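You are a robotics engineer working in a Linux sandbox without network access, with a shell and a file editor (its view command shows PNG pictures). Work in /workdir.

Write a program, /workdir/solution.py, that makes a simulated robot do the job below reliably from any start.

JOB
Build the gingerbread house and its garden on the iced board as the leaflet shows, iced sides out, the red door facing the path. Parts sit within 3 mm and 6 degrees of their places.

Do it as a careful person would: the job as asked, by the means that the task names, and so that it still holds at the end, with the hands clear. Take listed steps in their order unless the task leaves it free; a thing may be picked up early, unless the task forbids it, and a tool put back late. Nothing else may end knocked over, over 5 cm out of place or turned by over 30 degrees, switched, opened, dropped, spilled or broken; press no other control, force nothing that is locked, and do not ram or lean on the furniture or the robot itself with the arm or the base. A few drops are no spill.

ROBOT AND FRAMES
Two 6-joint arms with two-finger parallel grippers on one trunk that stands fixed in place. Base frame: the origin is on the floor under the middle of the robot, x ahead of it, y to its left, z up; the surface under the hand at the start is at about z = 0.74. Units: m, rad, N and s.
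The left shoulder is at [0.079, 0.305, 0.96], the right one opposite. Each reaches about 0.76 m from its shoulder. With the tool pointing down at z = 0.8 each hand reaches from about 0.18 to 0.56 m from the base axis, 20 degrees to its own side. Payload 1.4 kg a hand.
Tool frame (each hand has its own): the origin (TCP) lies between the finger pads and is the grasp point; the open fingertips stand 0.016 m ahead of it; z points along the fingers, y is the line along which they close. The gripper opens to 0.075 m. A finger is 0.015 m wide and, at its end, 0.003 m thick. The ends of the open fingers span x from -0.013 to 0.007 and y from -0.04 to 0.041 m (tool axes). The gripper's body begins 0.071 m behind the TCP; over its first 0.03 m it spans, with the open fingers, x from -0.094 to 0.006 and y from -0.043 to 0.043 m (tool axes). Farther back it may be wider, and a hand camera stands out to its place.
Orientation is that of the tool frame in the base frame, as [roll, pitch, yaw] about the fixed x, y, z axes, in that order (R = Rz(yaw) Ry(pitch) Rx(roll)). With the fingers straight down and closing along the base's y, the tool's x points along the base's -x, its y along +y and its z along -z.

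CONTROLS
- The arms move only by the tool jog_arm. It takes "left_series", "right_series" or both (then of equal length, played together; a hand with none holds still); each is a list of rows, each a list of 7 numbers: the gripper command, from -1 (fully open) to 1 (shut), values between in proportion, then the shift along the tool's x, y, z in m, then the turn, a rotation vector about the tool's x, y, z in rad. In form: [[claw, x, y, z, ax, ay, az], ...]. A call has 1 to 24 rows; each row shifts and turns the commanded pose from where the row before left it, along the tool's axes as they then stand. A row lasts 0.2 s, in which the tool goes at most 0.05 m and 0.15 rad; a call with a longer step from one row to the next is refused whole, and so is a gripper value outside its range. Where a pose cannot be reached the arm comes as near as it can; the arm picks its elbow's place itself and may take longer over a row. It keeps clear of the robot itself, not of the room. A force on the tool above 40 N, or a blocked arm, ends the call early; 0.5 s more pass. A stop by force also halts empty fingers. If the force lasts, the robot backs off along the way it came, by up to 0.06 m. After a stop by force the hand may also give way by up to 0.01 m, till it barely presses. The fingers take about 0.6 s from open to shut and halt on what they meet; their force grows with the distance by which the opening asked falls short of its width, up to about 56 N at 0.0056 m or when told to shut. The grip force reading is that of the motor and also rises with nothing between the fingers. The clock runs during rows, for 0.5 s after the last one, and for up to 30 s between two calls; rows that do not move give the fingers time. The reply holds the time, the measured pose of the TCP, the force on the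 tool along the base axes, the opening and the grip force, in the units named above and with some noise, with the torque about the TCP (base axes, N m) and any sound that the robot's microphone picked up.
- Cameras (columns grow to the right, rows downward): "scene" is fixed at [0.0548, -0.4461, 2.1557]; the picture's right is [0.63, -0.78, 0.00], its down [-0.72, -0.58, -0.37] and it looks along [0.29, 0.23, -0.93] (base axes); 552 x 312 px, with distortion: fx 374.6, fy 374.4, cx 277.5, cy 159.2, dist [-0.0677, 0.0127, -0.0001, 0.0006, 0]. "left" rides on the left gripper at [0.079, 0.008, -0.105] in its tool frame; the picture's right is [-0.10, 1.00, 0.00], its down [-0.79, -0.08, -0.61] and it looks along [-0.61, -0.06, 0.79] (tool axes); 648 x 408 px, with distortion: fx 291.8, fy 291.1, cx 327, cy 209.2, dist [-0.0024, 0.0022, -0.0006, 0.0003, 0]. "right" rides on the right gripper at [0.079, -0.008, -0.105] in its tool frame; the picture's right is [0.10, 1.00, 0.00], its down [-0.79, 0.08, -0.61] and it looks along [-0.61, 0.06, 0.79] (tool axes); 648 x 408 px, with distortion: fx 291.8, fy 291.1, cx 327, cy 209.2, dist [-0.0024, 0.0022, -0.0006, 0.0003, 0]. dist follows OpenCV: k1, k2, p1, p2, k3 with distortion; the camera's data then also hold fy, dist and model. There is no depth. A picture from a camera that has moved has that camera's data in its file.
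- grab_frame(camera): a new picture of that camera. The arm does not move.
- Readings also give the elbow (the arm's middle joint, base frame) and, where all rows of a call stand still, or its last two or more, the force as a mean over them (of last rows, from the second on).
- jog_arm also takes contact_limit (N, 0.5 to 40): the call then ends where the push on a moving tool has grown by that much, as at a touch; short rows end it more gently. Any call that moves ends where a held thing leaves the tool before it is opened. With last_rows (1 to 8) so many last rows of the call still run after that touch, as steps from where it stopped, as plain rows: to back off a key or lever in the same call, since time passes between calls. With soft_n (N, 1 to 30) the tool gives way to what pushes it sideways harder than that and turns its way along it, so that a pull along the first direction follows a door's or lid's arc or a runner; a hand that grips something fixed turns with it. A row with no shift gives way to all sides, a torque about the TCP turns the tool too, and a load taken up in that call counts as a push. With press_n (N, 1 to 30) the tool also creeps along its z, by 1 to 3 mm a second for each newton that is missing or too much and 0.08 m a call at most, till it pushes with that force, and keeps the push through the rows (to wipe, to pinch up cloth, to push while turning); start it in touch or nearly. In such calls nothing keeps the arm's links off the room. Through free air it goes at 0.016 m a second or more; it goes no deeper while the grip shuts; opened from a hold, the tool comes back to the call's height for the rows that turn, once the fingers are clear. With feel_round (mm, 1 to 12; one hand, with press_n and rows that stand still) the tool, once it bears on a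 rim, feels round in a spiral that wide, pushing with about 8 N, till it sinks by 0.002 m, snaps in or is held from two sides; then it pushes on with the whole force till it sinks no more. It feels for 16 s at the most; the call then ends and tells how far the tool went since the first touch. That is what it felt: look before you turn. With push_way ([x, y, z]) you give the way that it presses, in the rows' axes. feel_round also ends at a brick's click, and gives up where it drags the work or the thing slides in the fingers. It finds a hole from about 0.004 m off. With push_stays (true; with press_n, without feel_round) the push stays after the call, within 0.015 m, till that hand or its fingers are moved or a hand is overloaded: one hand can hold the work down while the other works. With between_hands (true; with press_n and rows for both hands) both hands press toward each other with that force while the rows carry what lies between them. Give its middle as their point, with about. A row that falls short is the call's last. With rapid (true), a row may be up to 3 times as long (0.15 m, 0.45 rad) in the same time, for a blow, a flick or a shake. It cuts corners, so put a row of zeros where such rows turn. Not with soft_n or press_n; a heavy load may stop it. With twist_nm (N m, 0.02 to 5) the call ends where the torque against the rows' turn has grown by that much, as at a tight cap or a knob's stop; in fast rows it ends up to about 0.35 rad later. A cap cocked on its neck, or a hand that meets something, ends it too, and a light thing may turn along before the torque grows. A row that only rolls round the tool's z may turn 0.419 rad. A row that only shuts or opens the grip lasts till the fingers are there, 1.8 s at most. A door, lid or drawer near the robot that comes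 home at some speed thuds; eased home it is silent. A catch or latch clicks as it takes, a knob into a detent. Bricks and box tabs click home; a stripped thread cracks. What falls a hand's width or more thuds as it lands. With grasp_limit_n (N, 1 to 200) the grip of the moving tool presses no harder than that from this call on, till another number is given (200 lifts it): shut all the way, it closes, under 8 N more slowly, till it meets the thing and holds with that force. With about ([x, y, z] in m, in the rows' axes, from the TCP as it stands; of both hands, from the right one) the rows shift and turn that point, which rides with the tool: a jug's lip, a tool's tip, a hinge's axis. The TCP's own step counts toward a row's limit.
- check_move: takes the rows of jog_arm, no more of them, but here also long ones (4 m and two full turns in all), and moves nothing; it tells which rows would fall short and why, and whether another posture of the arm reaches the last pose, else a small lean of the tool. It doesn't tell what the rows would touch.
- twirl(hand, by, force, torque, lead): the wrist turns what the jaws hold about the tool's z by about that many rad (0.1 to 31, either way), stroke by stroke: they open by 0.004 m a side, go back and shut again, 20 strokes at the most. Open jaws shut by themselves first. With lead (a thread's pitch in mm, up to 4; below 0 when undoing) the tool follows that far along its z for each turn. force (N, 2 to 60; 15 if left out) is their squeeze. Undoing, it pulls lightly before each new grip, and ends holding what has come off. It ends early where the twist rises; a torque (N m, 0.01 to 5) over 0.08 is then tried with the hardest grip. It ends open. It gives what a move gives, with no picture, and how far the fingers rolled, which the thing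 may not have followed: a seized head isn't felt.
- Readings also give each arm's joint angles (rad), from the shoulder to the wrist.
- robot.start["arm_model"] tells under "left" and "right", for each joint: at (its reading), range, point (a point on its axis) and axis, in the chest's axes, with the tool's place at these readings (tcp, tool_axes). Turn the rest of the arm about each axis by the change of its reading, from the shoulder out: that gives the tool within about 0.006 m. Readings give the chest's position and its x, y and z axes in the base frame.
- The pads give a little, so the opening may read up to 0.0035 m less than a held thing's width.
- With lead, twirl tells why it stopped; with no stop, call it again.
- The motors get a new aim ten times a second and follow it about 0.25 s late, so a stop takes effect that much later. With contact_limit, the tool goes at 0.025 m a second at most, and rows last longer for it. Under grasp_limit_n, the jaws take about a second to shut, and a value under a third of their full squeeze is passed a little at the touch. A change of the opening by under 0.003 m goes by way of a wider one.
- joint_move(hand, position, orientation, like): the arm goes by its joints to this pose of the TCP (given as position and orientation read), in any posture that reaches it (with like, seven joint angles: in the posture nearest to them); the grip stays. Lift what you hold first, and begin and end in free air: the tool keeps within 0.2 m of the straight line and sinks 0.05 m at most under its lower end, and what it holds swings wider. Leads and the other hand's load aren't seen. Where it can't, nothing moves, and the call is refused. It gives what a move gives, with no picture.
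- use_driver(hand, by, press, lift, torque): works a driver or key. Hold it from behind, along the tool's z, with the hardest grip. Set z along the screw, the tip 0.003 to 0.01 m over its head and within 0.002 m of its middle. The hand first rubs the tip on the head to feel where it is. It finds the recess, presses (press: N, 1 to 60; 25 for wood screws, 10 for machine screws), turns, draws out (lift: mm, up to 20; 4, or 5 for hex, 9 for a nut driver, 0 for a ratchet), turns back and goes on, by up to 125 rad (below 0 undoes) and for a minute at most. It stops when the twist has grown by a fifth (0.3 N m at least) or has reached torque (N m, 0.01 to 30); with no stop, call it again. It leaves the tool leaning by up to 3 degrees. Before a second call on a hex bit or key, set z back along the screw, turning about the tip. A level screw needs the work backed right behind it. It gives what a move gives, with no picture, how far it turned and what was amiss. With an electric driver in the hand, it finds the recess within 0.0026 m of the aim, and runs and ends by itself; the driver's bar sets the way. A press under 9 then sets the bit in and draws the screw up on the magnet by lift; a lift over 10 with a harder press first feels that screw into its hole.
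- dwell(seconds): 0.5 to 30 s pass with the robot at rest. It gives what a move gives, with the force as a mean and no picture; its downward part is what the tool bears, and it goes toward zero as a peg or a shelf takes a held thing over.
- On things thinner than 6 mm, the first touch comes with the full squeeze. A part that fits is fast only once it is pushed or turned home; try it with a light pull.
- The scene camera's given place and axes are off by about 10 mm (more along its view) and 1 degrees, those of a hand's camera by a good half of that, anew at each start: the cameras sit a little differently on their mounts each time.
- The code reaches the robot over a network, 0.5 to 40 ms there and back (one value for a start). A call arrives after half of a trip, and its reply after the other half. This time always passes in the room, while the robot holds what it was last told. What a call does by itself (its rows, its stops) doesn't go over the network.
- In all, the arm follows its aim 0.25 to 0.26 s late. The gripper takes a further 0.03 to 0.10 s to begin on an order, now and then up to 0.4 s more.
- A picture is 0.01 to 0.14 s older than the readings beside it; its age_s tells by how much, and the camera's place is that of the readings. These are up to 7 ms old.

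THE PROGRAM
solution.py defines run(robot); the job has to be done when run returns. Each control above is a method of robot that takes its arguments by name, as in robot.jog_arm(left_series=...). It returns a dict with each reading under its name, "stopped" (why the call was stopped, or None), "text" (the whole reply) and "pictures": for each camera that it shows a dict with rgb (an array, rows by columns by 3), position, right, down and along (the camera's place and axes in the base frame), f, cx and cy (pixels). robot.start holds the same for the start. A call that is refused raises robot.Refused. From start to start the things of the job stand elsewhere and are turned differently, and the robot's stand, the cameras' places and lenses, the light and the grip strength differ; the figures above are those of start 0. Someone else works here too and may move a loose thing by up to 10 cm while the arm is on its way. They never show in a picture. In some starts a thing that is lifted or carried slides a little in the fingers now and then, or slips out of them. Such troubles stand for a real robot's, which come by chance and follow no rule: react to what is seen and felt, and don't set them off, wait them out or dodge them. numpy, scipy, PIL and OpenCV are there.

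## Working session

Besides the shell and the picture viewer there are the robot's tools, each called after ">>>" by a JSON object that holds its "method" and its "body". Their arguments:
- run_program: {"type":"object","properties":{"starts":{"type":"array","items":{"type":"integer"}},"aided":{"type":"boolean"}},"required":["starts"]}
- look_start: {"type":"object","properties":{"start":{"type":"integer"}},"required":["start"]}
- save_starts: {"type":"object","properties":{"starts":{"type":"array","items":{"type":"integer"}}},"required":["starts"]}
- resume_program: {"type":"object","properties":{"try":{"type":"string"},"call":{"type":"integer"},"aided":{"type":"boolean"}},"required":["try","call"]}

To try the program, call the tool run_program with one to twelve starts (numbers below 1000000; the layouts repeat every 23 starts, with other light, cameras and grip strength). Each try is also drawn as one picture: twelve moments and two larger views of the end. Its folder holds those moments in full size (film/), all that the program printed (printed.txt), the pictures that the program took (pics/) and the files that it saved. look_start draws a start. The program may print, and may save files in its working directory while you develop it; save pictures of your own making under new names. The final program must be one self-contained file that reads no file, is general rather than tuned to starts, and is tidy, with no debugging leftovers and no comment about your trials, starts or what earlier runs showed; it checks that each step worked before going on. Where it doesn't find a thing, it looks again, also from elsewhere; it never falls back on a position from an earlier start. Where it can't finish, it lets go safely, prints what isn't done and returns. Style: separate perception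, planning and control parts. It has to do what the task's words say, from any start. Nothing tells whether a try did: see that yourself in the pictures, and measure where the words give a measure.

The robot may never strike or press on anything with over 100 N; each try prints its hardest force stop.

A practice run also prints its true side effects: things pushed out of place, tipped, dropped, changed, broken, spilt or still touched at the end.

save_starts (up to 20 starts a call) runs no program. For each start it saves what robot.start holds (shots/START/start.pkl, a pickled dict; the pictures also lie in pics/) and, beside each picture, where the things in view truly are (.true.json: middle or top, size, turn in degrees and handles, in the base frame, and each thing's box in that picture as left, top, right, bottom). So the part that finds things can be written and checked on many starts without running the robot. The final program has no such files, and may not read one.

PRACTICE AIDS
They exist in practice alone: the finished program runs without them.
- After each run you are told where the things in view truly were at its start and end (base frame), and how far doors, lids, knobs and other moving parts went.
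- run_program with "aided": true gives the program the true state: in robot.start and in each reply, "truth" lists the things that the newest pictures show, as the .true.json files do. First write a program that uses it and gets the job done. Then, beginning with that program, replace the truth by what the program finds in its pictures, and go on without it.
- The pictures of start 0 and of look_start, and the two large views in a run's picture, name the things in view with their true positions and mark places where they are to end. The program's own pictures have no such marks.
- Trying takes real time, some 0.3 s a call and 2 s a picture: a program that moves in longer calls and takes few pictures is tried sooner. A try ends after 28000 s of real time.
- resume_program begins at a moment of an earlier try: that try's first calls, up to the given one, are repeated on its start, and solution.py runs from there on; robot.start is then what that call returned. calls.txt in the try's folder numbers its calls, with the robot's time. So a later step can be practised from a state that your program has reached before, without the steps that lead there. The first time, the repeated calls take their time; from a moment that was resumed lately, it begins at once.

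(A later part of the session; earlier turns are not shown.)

View /workdir/runs/040_start2/film.png

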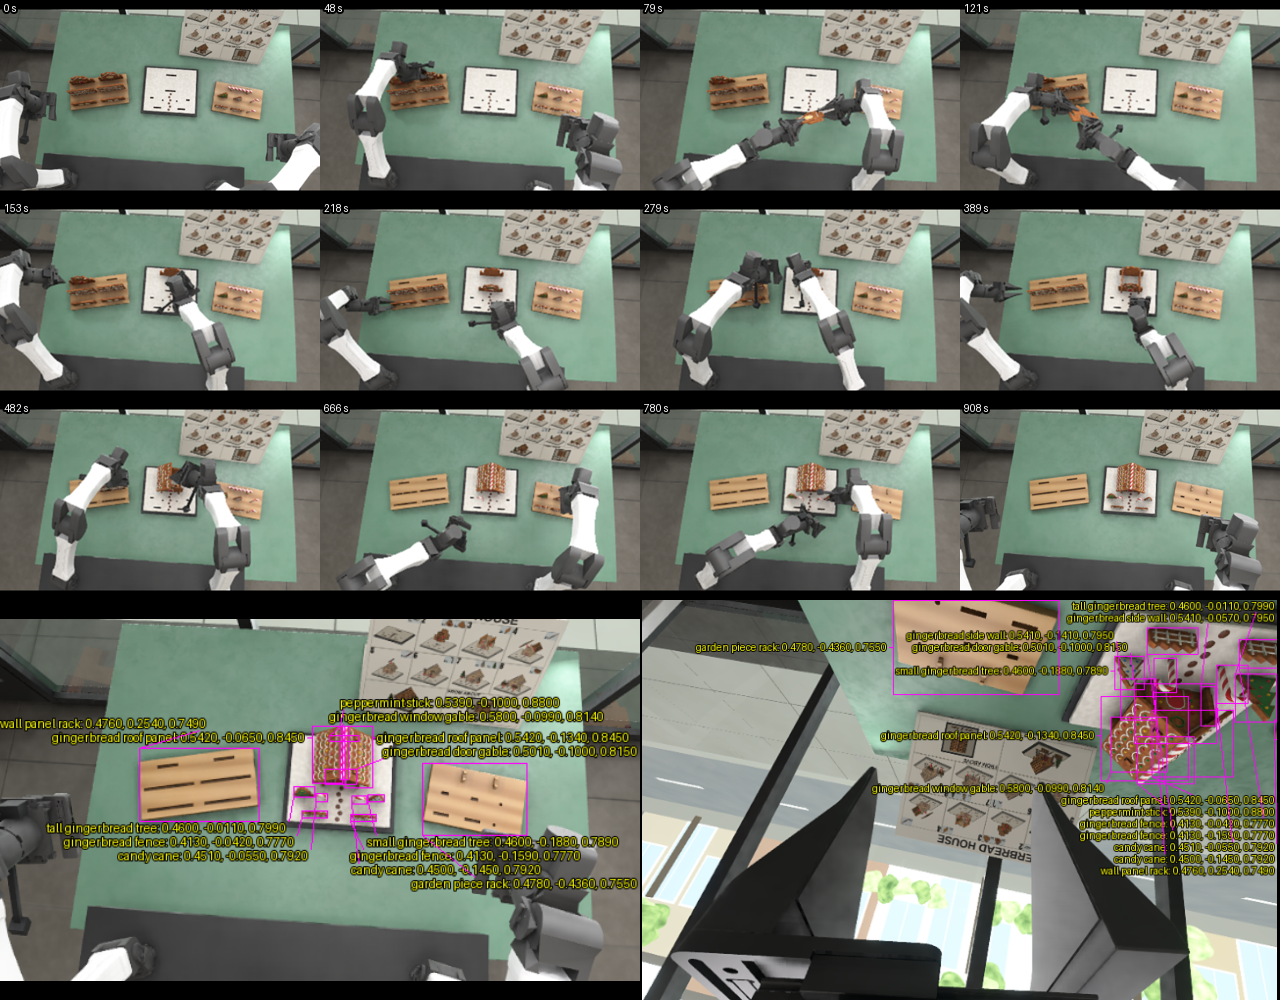

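```bash
cd /workdir && cut -c1-700 runs/040_start21/notes.txt
```

```text
 > locate board
 > locate garden rack
 > locate board
 > locate panel rack
 > take 2.3 l(w7 53,33 z-7+0-7 y+0+10+0 c1.3)
 > insert 0.7 
 h(-0.5 -2.3 13.4) p33(0.2 -0.7 5.9)F3 h(0.2 -0.7 5.9) p34(-0.1 -0.5 4.1)F3 h(-0.8 1.5 12.7) p36(-0.8 0.1 3.8)F5 h(-0.8 0.1 3.8) p37(-0.6 0.3 0.9)F3   SLID fit15 [  1   0   0   6 -77   2]
 s39(1.0 0.2 4.0 ~1.8) h(-1.1 0.2 4.3) p41(0.2 1.2 0.3)F3 s43(0.8 0.0 -0.0) placed47(0.9 -0.1 -0.0)
== call 47 t=85 real=133 back gable
 > take 1.0 r(w7 32,66 z-9+0-5 y+0-10+0 c0.7)
 > insert 0.3 
 h(1.3 -3.4 17.8) p74(-1.4 -1.5 10.2)F4 h(-0.7 -2.3 12.7) p76(-0.5 -0.3 0.9)F1 s78(1.1 -0.8 1.4) placed82(0.9 -0.7 0.4)
== call 82 t=139 real=207 front gable
 > take 2.6 r(w7 -4,51 z-5+0-9 y+0-10+0 c1.4)
 > insert 0.6 
 h(1.4 0.8 33.3) p110(0.9 -1.5 15.8)F1 h(0.9 -1.5 15.8) p111(-0.3 -0.2 5.0)F1 h(-0.3 -0.2 5.0) p112(-1.1 -0.1 0.2)F2 s114(0.2 0.4 0.7) placed118(0.1 -0.5 0.4)
== call 118 t=193 real=280 left wall
 > take 14.6 r(w7 56,46 z-7+0-7 y+0-10+0 c2.2) l(w7 -2,6 z-5+0+9 y+0-10+0 c0.1) r(w7 -13,51 z+3+0-10 y+0+10+0 c3.2)
 > hand_over 12.4 l(w7 -2,6 z-5+0+9 y+0-10+0 c0.1)
 > hand_over 8.0 r(w7 -13,51 z+3+0-10 y+0+10+0 c3.2)
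 > insert 1.0 
 h(1.5 -1.8 27.8 ~0.7) p187(1.0 -2.1 9.9)F2 h(1.0 -2.1 9.9) p188(1.5 -2.3 -0.6)F4 s190(1.6 -1.3 0.2) placed194(1.4 -1.3 0.2)
== call 194 t=313 real=458 right wall
 > take 0.6 r(w7 2,74 z-5+0-9 y+0-10+0 c0.4)
REJ   fit49 N 199r: panel rack 442/0.68, roof 66/0.42, roof 140/0.47 | 
 > locate panel rack
  !! call 210 right hand out of reach, approached as far as the arm can: row 5 (row 5: the arm would meet the other arm; short by 0.004 m and 0.0 rad)
 > insert 0.1 
 h(-20.2 4.0 26.0) p225(-14.0 2.6 21.8 ~0.9)F2 h(-22.4 -2.8 21.6) p227(-16.4 -0.1 19.4 ~1.0)F3 s229(-15.2 1.5 19.6 ~1.1) h(-21.4 -1.7 20.6 ~0.6) p231(-14.7 0.6 19.3 ~0.8)F3 h(-20.3 -0.3 22.2) p233(-14.8 0.6 20.2 ~0.9)F3 s235(-14.2 0.9 19.8 ~0.9) h(-20.4 -0.5 21.7) p237(-14.8 0.5 19.4 ~0.9)F3 h(-21.2 -1.6 21.1) p239(-15.5 -0.6 18.8 ~1.1)F4 s241(-15.3 -0.0 19.2 ~0.9) h(-22.0 -2.1 19.6 ~0.7) p243(-15.7 -0.3 18.0 ~0.8)F4 h(-20.8 -2.3 20.5) p245(-14.9 0.2 19.0 ~1.1)F4 s247(-14.6 0.2 19.4 ~1.2) h(-21.7 -0.5 19.9 ~0.7) p249(-15.3 -0.7 17.4 ~1.0)F3 h(-20.4 -0.8 21.1) p251(-15.8 -1.2 18.3 ~1.0)F3 s253(-15.5 -1.3 18.6 ~1.4) h(-22.0 -2.3 19.2 ~0.7) p255(-14.3 0.4 17.1 ~0.9)F3 h(-19.3 -1.3 19.8 ~0.5) p2
 > insert 0.3 
 h(-14.2 -0.9 13.4 ~0.7) p304(-9.3 0.8 12.5 ~0.7)F2 h(-17.3 -1.8 14.2 ~0.8) p306(-10.3 0.6 12.2 ~0.6)F1 s308(-10.2 0.1 12.9) h(-15.2 -0.4 13.8 ~0.5) p310(-10.9 0.3 12.4 ~0.7)F2 h(-15.6 -1.3 14.1 ~0.7) p312(-11.6 1.0 12.6 ~0.6)F2 s314(-11.2 0.2 13.5 ~0.7) h(-17.4 -1.4 12.7 ~0.7) p316(-10.9 1.1 11.9 ~0.8)F2 h(-16.8 -1.9 14.3 ~0.6) p318(-10.5 -0.5 12.5 ~0.8)F2 s320(-10.4 -1.0 13.2 ~0.7) h(-15.4 -2.4 13.0 ~0.7) p322(-11.2 1.0 12.6 ~0.8)F3 h(-15.6 -0.5 13.9 ~0.6) p324(-11.0 0.4 12.0 ~0.9)F2 s326(-10.7 -0.4 13.2 ~0.9) h(-16.1 -2.8 12.7 ~0.6) p328(-11.4 0.1 10.9 ~0.7)F3 h(-15.8 -1.5 12.5 ~0.8) p330(-10.4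 0.6 11.8 ~0.9)F4 s332(-9.7 0.7 11.8 ~1.1) h(-15.7 -2.3 14.6 ~0.8) p334(-10.7 -1.3 10.4)F3 h(-16
 > insert 0.5 
 h(-13.3 -2.8 11.6 ~0.8) p383(-6.1 -0.1 7.9 ~0.6)F2 h(-10.5 -3.4 7.4 ~0.8) p385(-6.2 -0.5 7.3 ~0.8)F2 s387(-6.4 -0.9 7.4 ~0.6) h(-12.9 -2.9 9.1 ~0.8) p389(-7.3 1.1 7.0 ~0.7)F2 h(-10.9 -3.8 6.6 ~0.9) p391(-6.9 -0.7 6.5 ~0.8)F2 s393(-6.5 -0.1 7.2 ~0.7) h(-11.3 -2.8 7.4 ~0.8) p395(-6.2 0.6 7.2 ~0.6)F3 h(-10.4 -3.0 7.7 ~0.8) p397(-7.7 -0.6 5.8 ~0.7)F1 s399(-6.9 0.0 6.4 ~0.8) h(-12.6 -3.0 5.1 ~0.9) p401(-6.7 0.3 6.2 ~0.8)F2 h(-11.0 -2.6 4.2 ~0.9) p403(-6.4 0.2 5.3 ~0.8)F3 s405(-6.2 0.5 6.4 ~0.7) h(-10.9 -3.0 4.9 ~0.8) p407(-6.1 -0.9 5.8 ~1.0)F2 h(-10.3 -0.8 6.9 ~0.8) p409(-6.8 0.6 5.5 ~1.0)F4 s411(-6.7 -0.2 6.3 ~1.0) h(-11.2 -2.4 6.6 ~0.8) p413(-6.2 1.6 6.7 ~0.9)F3 h(-11.0 -2.4 5.1 ~0.8) p415(-5.
 > insert 0.4 
 h(-14.0 -3.0 11.5 ~1.0) p462(-2.6 0.8 5.5 ~0.5)F2 h(-2.6 0.8 5.5 ~0.5) p463(-2.0 1.1 5.4 ~1.1)F2 h(-6.8 -1.0 5.3 ~1.0) p465(-2.9 0.1 4.0 ~1.1)F2 s467(-2.9 -0.3 5.3 ~0.8) h(-7.1 -1.4 5.6 ~0.8) p469(-4.1 0.5 4.3 ~0.9)F2 h(-8.1 -3.5 6.5 ~0.7) p471(-5.3 -1.2 2.9 ~0.8)F2 s473(-4.3 -1.0 3.9 ~0.8) h(-8.9 -3.7 3.9 ~0.9) p475(-4.7 1.0 3.3 ~1.1)F3 h(-8.1 -1.3 3.7 ~1.0) p477(-3.2 0.6 3.3 ~1.0)F3 s479(-2.7 0.2 4.5 ~0.8) h(-7.0 -2.2 3.1 ~1.0) p481(-3.8 1.4 3.8 ~1.0)F3 h(-8.3 -1.0 2.9 ~0.9) p483(-4.2 -0.7 2.2 ~1.0)F2 s485(-3.6 -0.6 3.1 ~0.8) h(-8.4 -1.3 3.6 ~0.9) p487(-3.8 -0.6 2.6 ~0.9)F1 h(-7.8 -2.3 3.3 ~1.1) p489(-3.0 1.7 3.9 ~1.1)F2 s491(-2.3 1.8 4.8 ~1.1) h(-8.1 -2.0 3.9 ~1.0) p493(-2.7 0.3 2.9 ~0.9
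 > insert 0.3 
 h(-11.1 1.1 12.2 ~0.7) p544(-1.5 0.9 3.0 ~0.6)F1 h(-1.5 0.9 3.0 ~0.6) p545(0.5 1.4 3.6 ~0.9)F2 s547(0.5 1.5 5.2 ~0.9) h(-4.1 -1.6 2.9 ~0.9) p549(-2.0 0.6 2.3 ~1.1)F2 s551(-1.8 1.0 3.4 ~1.0) h(-4.8 -3.3 1.2 ~1.1) p553(-2.6 1.1 1.8 ~1.0)F1 h(-5.0 -0.3 5.2 ~1.0) p555(-2.5 0.3 2.0 ~1.2)F3 s557(-1.3 0.6 3.0 ~1.1) h(-5.3 -2.1 1.8 ~1.0) p559(-2.8 0.2 0.7 ~1.0)F3 s561(-2.1 0.6 2.0 ~1.0) h(-5.6 -1.1 4.4 ~0.7) p563(-2.1 0.2 2.0 ~0.9)F2 s565(-0.7 0.9 2.4 ~1.0) h(-4.3 -0.6 1.9 ~1.0) p567(-1.5 -0.0 0.9 ~1.0)F1 s569(-0.4 0.3 1.7 ~1.1)   UNPLACED back gable    fit118 N 572r 573l: board 283/0.69, door gable 753/0.05, window gable 126/0.06, roof 1284/0.10, wall 68/0.03, wall 284/0.03 | right hand 1.2/4, roo
   UNPLACED front gable    fit118 N 572r 573l: board 283/0.69, door gable 753/0.05, window gable 126/0.06, roof 1284/0.10, wall 68/0.03, wall 284/0.03 | right hand 1.2/4, roof 0.8/25
   UNPLACED left wall    fit118 N 572r 573l: board 283/0.69, door gable 753/0.05, window gable 126/0.06, roof 1284/0.10, wall 68/0.03, wall 284/0.03 | right hand 1.2/4, roof 0.8/25
   UNPLACED right wall    fit118 N 572r 573l: board 283/0.69, door gable 753/0.05, window gable 126/0.06, roof 1284/0.10, wall 68/0.03, wall 284/0.03 | right hand 1.2/4, roof 0.8/25
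   UNPLACED left roof    fit118 N 572r 573l: board 283/0.69, door gable 753/0.05, window gable 126/0.06, roof 1284/0.10, wall 68/0.03, wall 284/0.03 | right hand 1.2/4, roof 0.8/25
 placed573(555.8 -59.8 764.7 ~55.6)
== call 573 t=784 real=1301 left roof
 > search door gable
Trying again: the door gable is nowhere to be seen.
 > search door gable
 > search window gable
 > search roof
 > search wall
 > search wall
 > take 7.8 r(w7 -24,73 z+7+0-7 y+0+10+0 c0.5) l(w7 58,41 z-9+0-5 y+0-10+0 c3.0)
REJ   fit543 N 636r: window gable 181/0.12 | 
REJ   fit544 N 638r: window gable 267/0.12 | right hand 0.8/2
Trying again: the right hand does not see the window gable.
 > take 8.1 r(w7 2,87 z+7+0-7 y+0+10+0 c0.9) l(w7 58,41 z-9+0-5 y+0-10+0 c3.0)
REJ   fit545 N 642r: window gable 166/0.21 | right hand 2.1/4
REJ   fit546 N 644r: window gable 281/0.14 | right hand 0.7/0
Trying again: the right hand does not see the window gable.
 > take 8.8 r(w7 -34,57 z+5+0-9 y+0+10+0 c1.6) l(w7 58,41 z-9+0-5 y+0-10+0 c3.0)
REJ   fit547 N 648r: window gable 141/0.29 | 
REJ   fit548 N 650r: window gable 145/0.29 | right hand 2.7/4, window gable 1.1/14
Trying again: the right hand does not see the window gable.
 > take 9.2 l(w7 63,49 z-10+0-3 y+0-10+0 c7.0)
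REJ   fit549 N 654l: window gable 27/0.22 | 
REJ   fit550 N 656l: window gable 80/0.19 | left hand 0.7/1
Trying again: the left hand does not see the window gable.
 > take 10.5 r(w7 -7,80 z+5+0-9 y+0+10+0 c2.2) l(w7 58,41 z-9+0-5 y+0-10+0 c4.0)
REJ   fit551 N 660r: window gable 174/0.33 | right hand 1.5/4
REJ   fit552 N 662r: window gable 179/0.37 | right hand 1.8/4, window gable 0.8/11
Trying again: the right hand does not see the window gable.
 > take 10.9 r(w7 1,88 z+9+0-5 y+0+10+0 c2.6) l(w7 58,41 z-9+0-5 y+0-10+0 c4.0)
REJ   fit553 N 666r: window gable 101/0.26 | right hand 1.0/2
REJ   fit554 N 668r: window gable 190/0.23 | right hand 1.7/3
Trying again: the right hand does not see the window gable.
== call 668 t=1027 real=1598 end; pictures 235
MISSING ['back gable', 'front gable', 'left wall', 'right wall', 'left roof', 'right roof', 'ridge', 'left cane', 'right cane', 'left tree', 'right tree', 'left fence', 'right fence']
```

```bash
cd /workdir && cut -c1-500 runs/040_start22/notes.txt; echo; echo; cut -c1-600 runs/040_start11/notes.txt
```

```text
REJ   fit3 R 0s: leaflet 117/0.32 | leaflet 21.3/141
REJ   fit4 R 0s: leaflet 121/0.19 | leaflet 5.5/115
REJ   fit5 R 0s: leaflet 106/0.31 | leaflet 16.0/40
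 > locate board
 > locate garden rack
 > locate board
 > locate panel rack
REJ   fit12 R 11s: leaflet 103/0.39 | leaflet 31.7/140
REJ   fit13 R 11s: leaflet 117/0.21 | leaflet 9.8/130
REJ   fit14 R 11s: leaflet 106/0.32 | leaflet 19.3/34
 > take 6.1 l(w7 34,33 z-3+0-10 y+0+10+0 c1.1) r(w7 -19,67 z+9+0-5 y+0-10+0 c0.6)
 > hand_over 5.0 r(w7 -19,67 z+9+0-5 y+0-10+0 c0.6)
   SLID fit18 [ 7  0  1 18 14  7]
 > insert 0.3 
   SLID fit25 [ 4  0 -3 10 80  8]
 h(1.5 -0.8 14.3) p57(1.2 -1.1 1.3)F3 s59(1.1 -0.4 0.5) placed63(0.9 0.0 0.3)
== call 63 t=109 real=178 back gable
 > take 1.0 l(w7 -18,68 z+7+0-7 y+0+10+0 c0.8)
 > insert 0.1 
 h(-0.3 0.3 18.6) p86(1.9 1.8 10.6)F3 h(-2.5 -0.9 13.3) p88(-1.4 -1.0 1.0)F0 s90(-0.7 -0.6 1.4) placed94(-0.2 0.0 0.4)
== call 94 t=156 real=245 front gable
 > take 3.3 r(w7 -4,51 z-5+0-9 y+0-10+0 c1.6)
 > insert 0.6 
 h(0.6 -1.0 35.1 ~0.6) p122(1.1 -1.9 20.4)F0 h(1.1 -1.9 20.4) p123(0.6 -2.0 7.0)F1 h(0.6 -2.0 7.0) p124(0.0 -0.9 0.4)F5 s126(0.2 0.9 0.4) placed130(0.2 -0.2 0.5)
== call 130 t=212 real=323 left wall
 > take 11.8 l(w7 32,43 z-3+0-10 y+0-10+0 c0.6) r(w7 -61,25 z+9+0-5 y+0+10+0 c6.7)
 > hand_over 11.2 r(w7 -61,25 z+9+0-5 y+0+10+0 c6.7)
   SLID fit46 [-2  0  3 14 -5  8]
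   SLID fit47 [  5   1 -11 -13  84  10]
 > insert 2.7 
   SLID fit53 [ 3  0 -6 -8 55 -4]
 h(0.4 0.1 34.6) p178(1.6 -1.4 20.3)F1 h(1.6 -1.4 20.3) p179(1.4 -1.6 7.2)F0 h(1.4 -1.6 7.2) p180(-0.5 0.8 0.6)F3 s182(-0.3 1.2 0.1) placed186(-0.5 1.4 0.4)
== call 186 t=302 real=467 right wall
 > take 1.9 r(w7 -6,77 z-7+0-7 y+0-10+0 c1.5)
 > insert 0.3 
   SLID fit60 [ -5   0 -11   1  39  11]
 h(-11.1 -4.0 8.4 ~0.9) p210(-8.3 -2.5 8.5 ~0.7)F2 h(-12.9 -5.2 6.0 ~0.6) p212(-8.1 -1.0 6.6 ~0.9)F2 s214(-9.1 -1.7 6.6 ~1.0) h(-10.6 -4.5 8.1) p216(-7.6 -0.1 7.9 ~1.1)F2 h(-12.3 -4.9 7.6) p218(-7.6 -1.0 8.1 ~0.8)F2 s220(-8.0 -1.5 7.9 ~0.8) h(-12.1 -4.7 8.1 ~0.6) p222(-7.9 -1.7 7.7 ~1.0)F3 h(-11.5 -5.1 7.4) p224(-1.3 -1.0 1.0)F1 s226(-0.8 -0.8 0.5) placed230(-0.9 -0.8 0.2)
== call 230 t=366 real=564 left roof
 > take 7.3 l(w7 1,73 z-3+0-10 y+0+10+0 c0.3) r(w7 -66,47 z+10+0-3 y+0+10+0 c2.8)
 > hand_over 7.0 r(w7 -66,47 z+10+0-3 y+0+10+0 c2.8)
   SLID fit73 [  5   0 -11  -3   4 -19]
 > insert 0.3 
 h(11.6 -1.6 11.5 ~0.5) p279(1.6 -0.4 2.8)F2 h(1.6 -0.4 2.8) p280(1.2 0.1 1.8 ~0.6)F2 s282(0.9 0.8 1.4 ~0.6) h(5.4 -1.4 4.5) p284(0.5 -0.0 1.5 ~0.6)F3 s286(0.3 0.5 1.0 ~0.7) placed290(0.2 -0.3 0.5)
== call 290 t=451 real=684 right roof
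 > take 7.3 r(w11 23,11 z-3+0-10 y+0-10+0 c3.5)
   309 pinch right 10.8 -> 7.1 mm 0.0 N
Trying again: the right hand missed the stick.
 > take 9.1 r(w11 -23,11 z+3+2-9 y+0+10+3 c5.3)
   328 pinch right 10.8 -> 10.0 mm 24.7 N
 > insert 1.6 
 > insert 4.7 
 h(-0.8 0.6 9.8 ~0.5) p342(-0.6 1.0 3.0)F1 h(-0.7 1.6 11.3) p344(-0.7 1.1 3.3)F4 s346(-0.6 0.7 3.9) h(-0.8 1.6 12.1) p348(-0.5 0.4 4.0 ~0.5)F4 h(-0.5 1.2 12.7) p350(-0.3 0.7 3.9 ~0.5)F6 s352(0.5 -0.8 3.9 ~0.6) h(-0.2 1.1 12.0) p354(-0.8 2.4 3.8 ~0.7)F4 h(-1.2 2.6 12.5) p356(-0.0 0.7 4.0 ~0.5)F7 s358(0.6 -1.1 4.1 ~0.6) > hand_over 16.2 l(w11 30,0 z-10+0+0 y+0+10-3 c0.7)
   377 pinch left 10.8 -> 10.0 mm 25.5 N
 > hand_over 10.9 r(w11 -23,-11 z+3+0+10 y+0-10+0 c6.6)
   402 pinch right 10.8 -> 10.0 mm 25.2 N
 > insert 0.6 
 h(0.7 0.3 9.4)  !! call 415 STOPPED stopped in row 7 (right hand): the held thing left the tool; the commanded pose is now the measured one
 p416(1.4 0.0 -0.6)F2 s418(0.3 0.2 -1.8) placed422(0.4 0.5 -2.2)
== call 422 t=682 real=1003 ridge
 > take 7.6 r(w8 6,60 z+0+0-10 y+0+10+0 c0.3)
 > insert 1.0 
 h(1.5 -2.2 18.4) p447(1.1 -0.7 10.8)F5 h(0.0 1.7 19.0) p449(0.2 1.6 10.0)F3 s451(0.9 0.2 9.3) h(1.5 -0.8 13.5) p453(-0.0 1.1 2.0)F1 s455(0.6 -0.3 0.9)   UNPLACED right roof    fit123 N 458r 459l: board 1234/0.92, door gable 259/0.74, window gable 51/0.86, roof 704/0.19, roof 1113/0.65, wall 50/0.90, wall 114/0.82, cane 202/0.87, stick 507/0.83 | right hand 2.7/2, cane 2.7/20
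 placed459(-0.5 -0.4 -1.6)
== call 459 t=738 real=1091 left cane
 > search roof
Trying again: no way to bring the right roof to its place.
Trying again: no way to bring the right roof to its place.
Trying again: no way to bring the right roof to its place.
Trying again: no way to bring the right roof to its place.
Trying again: no way to bring the right roof to its place.
Trying again: no way to bring the right roof to its place.
Trying again: no way to bring the right roof to its place.
== call 462 t=744 real=1101 end; pictures 142
MISSING ['right roof', 'right cane', 'left tree', 'right tree', 'left fence', 'right fence']


 > locate board
 > locate garden rack
 > locate board
 > locate panel rack
 > take 5.8 l(w7 31,36 z-5+0-9 y+0-10+0 c0.7) r(w7 -34,51 z+9+0-5 y+0+10+0 c0.5)
 > hand_over 5.1 r(w7 -34,51 z+9+0-5 y+0+10+0 c0.5)
 > insert 0.2 
 h(-0.4 -2.2 18.4) p54(-0.4 -0.2 9.7)F3 h(0.2 3.2 19.1) p56(-0.9 0.1 10.2)F3 s58(-1.1 -0.9 10.5) h(2.6 0.3 12.3) p60(1.2 -0.4 0.5)F3 s62(0.1 -0.5 0.2) placed66(0.1 -0.5 -0.3)
== call 66 t=114 real=177 back gable
 > take 1.9 l(w67 0,94 z+0+7-7 y-10+0+0 c1.8)
   79 pinch left 67.0 -> 66.2 mm 9.6 N
 > insert 0.1 
 h(-1.8 -0.3 18.0) p90(-0.8 -1.4 3.6)F1 h(-0.8 -1.4 3.6) p91(-0.1 0.3 -0.7)F3 s93(0.2 0.3 -0.2) placed97(0.0 0.2 0.0)
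== call 97 t=156 real=233 front gable
 > take 2.8 l(w7 -4,51 z-5+0-9 y+0-10+0 c1.3)
 > insert 0.5 
 h(0.9 0.5 38.5) p120(1.2 -1.8 22.4)F1 h(1.2 -1.8 22.4) p121(1.8 -1.0 11.2)F1 h(1.8 -1.0 11.2) p122(0.8 -0.9 1.7)F2 s124(-0.7 -0.2 1.7) h(-0.7 -0.2 1.7) p125(-0.5 -1.7 -0.1)F3 s127(-0.7 -0.5 0.2) placed131(-0.6 -0.5 0.0)
== call 131 t=200 real=300 left wall
 > take 3.4 l(w7 4,51 z+5+0-9 y+0+10+0 c1.4)
 > insert 1.0 
 h(-0.1 1.9 36.6) p156(-0.2 -0.0 23.7)F1 h(-0.2 -0.0 23.7) p157(-0.4 -0.7 12.5)F1 h(-0.4 -0.7 12.5) p158(0.2 -0.6 1.1)F2 s160(0.3 -0.2 0.7) placed164(0.4 -0.6 0.1)
== call 164 t=249 real=367 right wall
 > take 1.4 l(w7 -6,77 z-7+0-7 y+0-10+0 c0.9)
 > insert 0.4 
 h(-15.1 0.5 12.5) p180(-2.5 -1.1 2.4)F3 h(-2.5 -1.1 2.4) p181(0.4 -0.9 0.6)F3 s182(-0.7 -0.8 1.3) placed185(-1.6 -1.3 0.7)
== call 185 t=280 real=406 left roof
 > take 7.2 l(w7 1,73 z-3+0-10 y+0-10+0 c0.3) r(w7 -62,58 z+10+0+0 y+0+10+0 c2.7)
 > hand_over 6.9 r(w7 -62,58 z+10+0+0 y+0+10+0 c2.7)
 > insert 0.8 
 h(12.6 1.0 12.7) p230(2.0 0.1 2.2)F2 s232(0.8 -0.4 3.2) h(0.8 -0.4 3.2) p233(0.0 0.7 -0.2)F3 s235(0.2 0.3 1.0) placed239(0.5 -0.2 0.3)
== call 239 t=359 real=530 right roof
 > take 16.8 r(w11 -20,10 z+0+0-10 y+0-10+0 c0.9) l(w11 43,-3 z-3+9+2 y+0+3-10 c11.6)
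   254 pinch right 10.8 -> 9.7 mm 28.2 N
 > hand_over 15.8 l(w11 43,-3 z-3+9+2 y+0+3-10 c11.6)
   TRACK FAILED    fit72 N 269l 270r: stick 371/0.12, left finger 81/0.16, left finger 154/0.03, right finger 46/0.76, right finger 119/0.60 | left hand 1.2/1, right hand 0.8/2, stick 1.3/15
   275 pinch left 10.8 -> 9.7 mm 58.8 N
 > insert 1.8 
   SLID fit73 [-2  0  3 -6  5 -3]
 > insert 8.4 
 > hand_over 18.7 r(w11 -25,8 z+5+0-9 y+0-10+0 c0.7)
 > hand_over 13.8 l(w11 43,3 z-3+9-2 y+0-3-10 c9.7)
  !! call 320 STOPPED stopped in row 1 (left hand): the held thing left the tool; the commanded pose is now the measured one
 > insert 1.8 
 > insert 6.9 
 h(1.0 2.2 13.9 ~0.7) p339(0.7 1.3 2.5)F3 s341(0.5 1.5 2.6 ~0.6) > insert 17.5 
 h(-0.4 0.5 6.2) p350(0.5 0.9 2.9 ~0.6)F3 s352(0.3 1.0 2.6 ~0.7) h(-0.5 -0.1 8.4) p354(0.1 0.6 2.9 ~0.7)F5 s356(-0.1 0.9 2.6 ~0.7) > hand_over 17.3 r(w11 -25,8 z+5+0-9 y+0-10+0 c0.7)
   374 pinch right 10.8 -> 10.1 mm 28.4 N
 > hand_over 12.4 l(w11 43,3 z-3+9-2 y+0-3-10 c8.2)
  !! call 393 STOPPED stopped in row 1 (left hand): the held thing left the tool; the commanded pose is now the measured one
 > insert 1.8 
 h(-1.9 1.3 9.3) p405(-2.1 1.6 2.2)F3 s407(-2.1 2.2 2.2) h(-2.4 0.4 6.4) p409(1.0 1.7 2.6)F3 s411(0.8 1.9 2.4) h(-0.5 -0.4 7.0) p413(0.4 -0.7 2.6)F3 s415(0.7 -0.8 2.5 ~0.5) h(0.1 1.0 8.5) p417(-0.3 -0.8 2.4)F3 s419(-0.6 -0.2 2.3) h(-0.2 0.5 8.4) p421(-0.6 -0.6 2.7)F4 s423(-0.8 -0.2 2.3) h(-0.3 -0.2 6.7) p425(-0.3 -0.1 2.3)F4 s427(0.1 0.0 2.2) h(1.1 1.5 7.7) p429(0.9 1.1 2.6 ~0.7)F3 s431(1.0 1.2 2.6 ~0.7) h(-0.2 -0.5 7.7) p433(-0.7 -1.6 1.9)F5 s435(-1.0 -1.6 2.2)   UNPLACED ridge    fit124 N 438l 439r: board 556/0.87, door gable 417/0.80, window gable 43/0.81, roof 1262/0.95, roof 766/0.92, wal
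 placed439(-0.1 -3.7 -0.4)
== call 439 t=690 real=1053 ridge
 > take 9.8 l(w11 43,3 z-3+9-2 y+0-3-10 c3.3)
 > insert 0.7 
 h(0.4 1.6 10.6) p461(0.6 2.9 -0.1)F6 s463(0.1 2.6 0.2) placed467(-0.2 2.2 -1.1 ~0.6)
== call 467 t=731 real=1111 ridge
 > take 12.0 r(w8 6,60 z+0+0-10 y+0+10+0 c0.3) l(w8 2,12 z-4-9+0 y-9+4+0 c0.8) r(w8 -4,43 z+8-3-5 y+4+9+0 c1.7)
 > hand_over 11.7 l(w8 2,12 z-4-9+0 y-9+4+0 c0.8)
 > hand_over 6.7 r(w8 -4,43 z+8-3-5 y+4+9+0 c1.7)
   TRACK FAILED    fit149 N 518r 519l: cane 161/0.09, right finger 125/0.79, right finger 120/0.93, left finger 93/0.81, left finger 40/0.68 | right hand 1.0/2, cane 2.7/38
   524 pinch right 7.7 -> 7.9 mm 12.0 N
 > insert 0.4 
 h(1.1 -1.5 18.3) p537(0.9 -0.4 2.8)F2 s539(0.1 -0.8 3.5) h(0.1 -0.8 3.5) p540(0.3 -0.6 -1.5)F2 s542(-0.2 -0.6 -0.6)   UNPLACED ridge    fit154 N 545r 546l: board 1379/0.96, door gable 730/0.60, window gable 37/0.92, roof 1232/0.67, roof 337/0.72, wall 175/0.93, wall 404/0.60, cane 287/0.84, stick 143/0.57 | right hand 2.7/4, cane 1.3/22
 placed546(-1.1 -0.2 -0.7)
== call 546 t=856 real=1286 left cane
 > take 10.4 l(w11 43,6 z-3+8-5 y+0-5-9 c3.9)
 > insert 0.3 
   TRACK FAILED    fit161 N 567l 568r: stick 66/0.15, board 589/0.80, door gable 395/0.60, window gable 33/0.55, roof 1756/0.72, roof 915/0.25, wall 40/0.68, wall 86/0.69 | left hand 0.8/1, right hand 4.1/5, stick 2.4/10
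Trying again: the stick cannot be made out in the fingers.
 > insert 0.2 
   TRACK FAILED    fit165 N 570l 571r: stick 30/0.10, board 711/0.66, door gable 257/0.64, window gable 62/0.35, roof 2132/0.73, roof 998/0.24, wall 59/0.46, wall 154/0.51 | right hand 4.9/5, stick 0.7/7
Trying again: the stick cannot be made out in the fingers.
 > insert 0.2 
   TRACK FAILED    fit169 N 573l 574r: stick 30/0.07, board 379/0.89, door gable 243/0.57, window gable 27/0.19, roof 1665/0.37, roof 947/0.21, wall 72/0.64, wall 48/0.88, cane 86/0.95 | right hand 2.4/3
Trying again: the stick cannot be made out in the fingers.
 > insert 0.2 
   TRACK FAILED    fit173 N 576l 577r: stick 61/0.00, board 443/0.83, door gable 242/0.57, window gable 35/0.37, roof 1913/0.24, roof 927/0.21, wall 40/0.68, wall 61/0.72, cane 111/0.23 | right hand 6.2/6, stick 1.1/8
Trying again: the stick cannot be made out in the fingers.
 > insert 0.2 
   TRACK FAILED    fit177 N 579l 580r: stick 21/0.10, board 883/0.87, door gable 379/0.62, window gable 24/0.29, roof 1349/0.38, roof 915/0.25, wall 72/0.69, wall 70/0.87, cane 79/0.86 | right hand 2.6/7, stick 0.7/6
Trying again: the stick cannot be made out in the fingers.
 > insert 0.2 
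   TRACK FAILED    fit181 N 582l 583r: stick 57/0.05, board 589/0.86, door gable 248/0.64, window gable 77/0.64, roof 1784/0.31, roof 899/0.24, wall 39/0.64, wall 229/0.85, cane 87/0.91 | right hand 3.5/2, stick 1.4/8
Trying again: the stick cannot be made out in the fingers.
 > insert 0.2 
   TRACK FAILED    fit185 N 585l 586r: stick 49/0.16, board 452/0.77, door gable 307/0.60, window gable 33/0.48, roof 1605/0.72, roof 943/0.25, wall 39/0.64, wall 50/0.78 | right hand 3.4/4, stick 2.5/14
Trying again: the stick cannot be made out in the fingers.
== call 586 t=936 real=1399 end; pictures 205
MISSING ['ridge', 'right cane', 'left tree', 'right tree', 'left fence', 'right fence']
```

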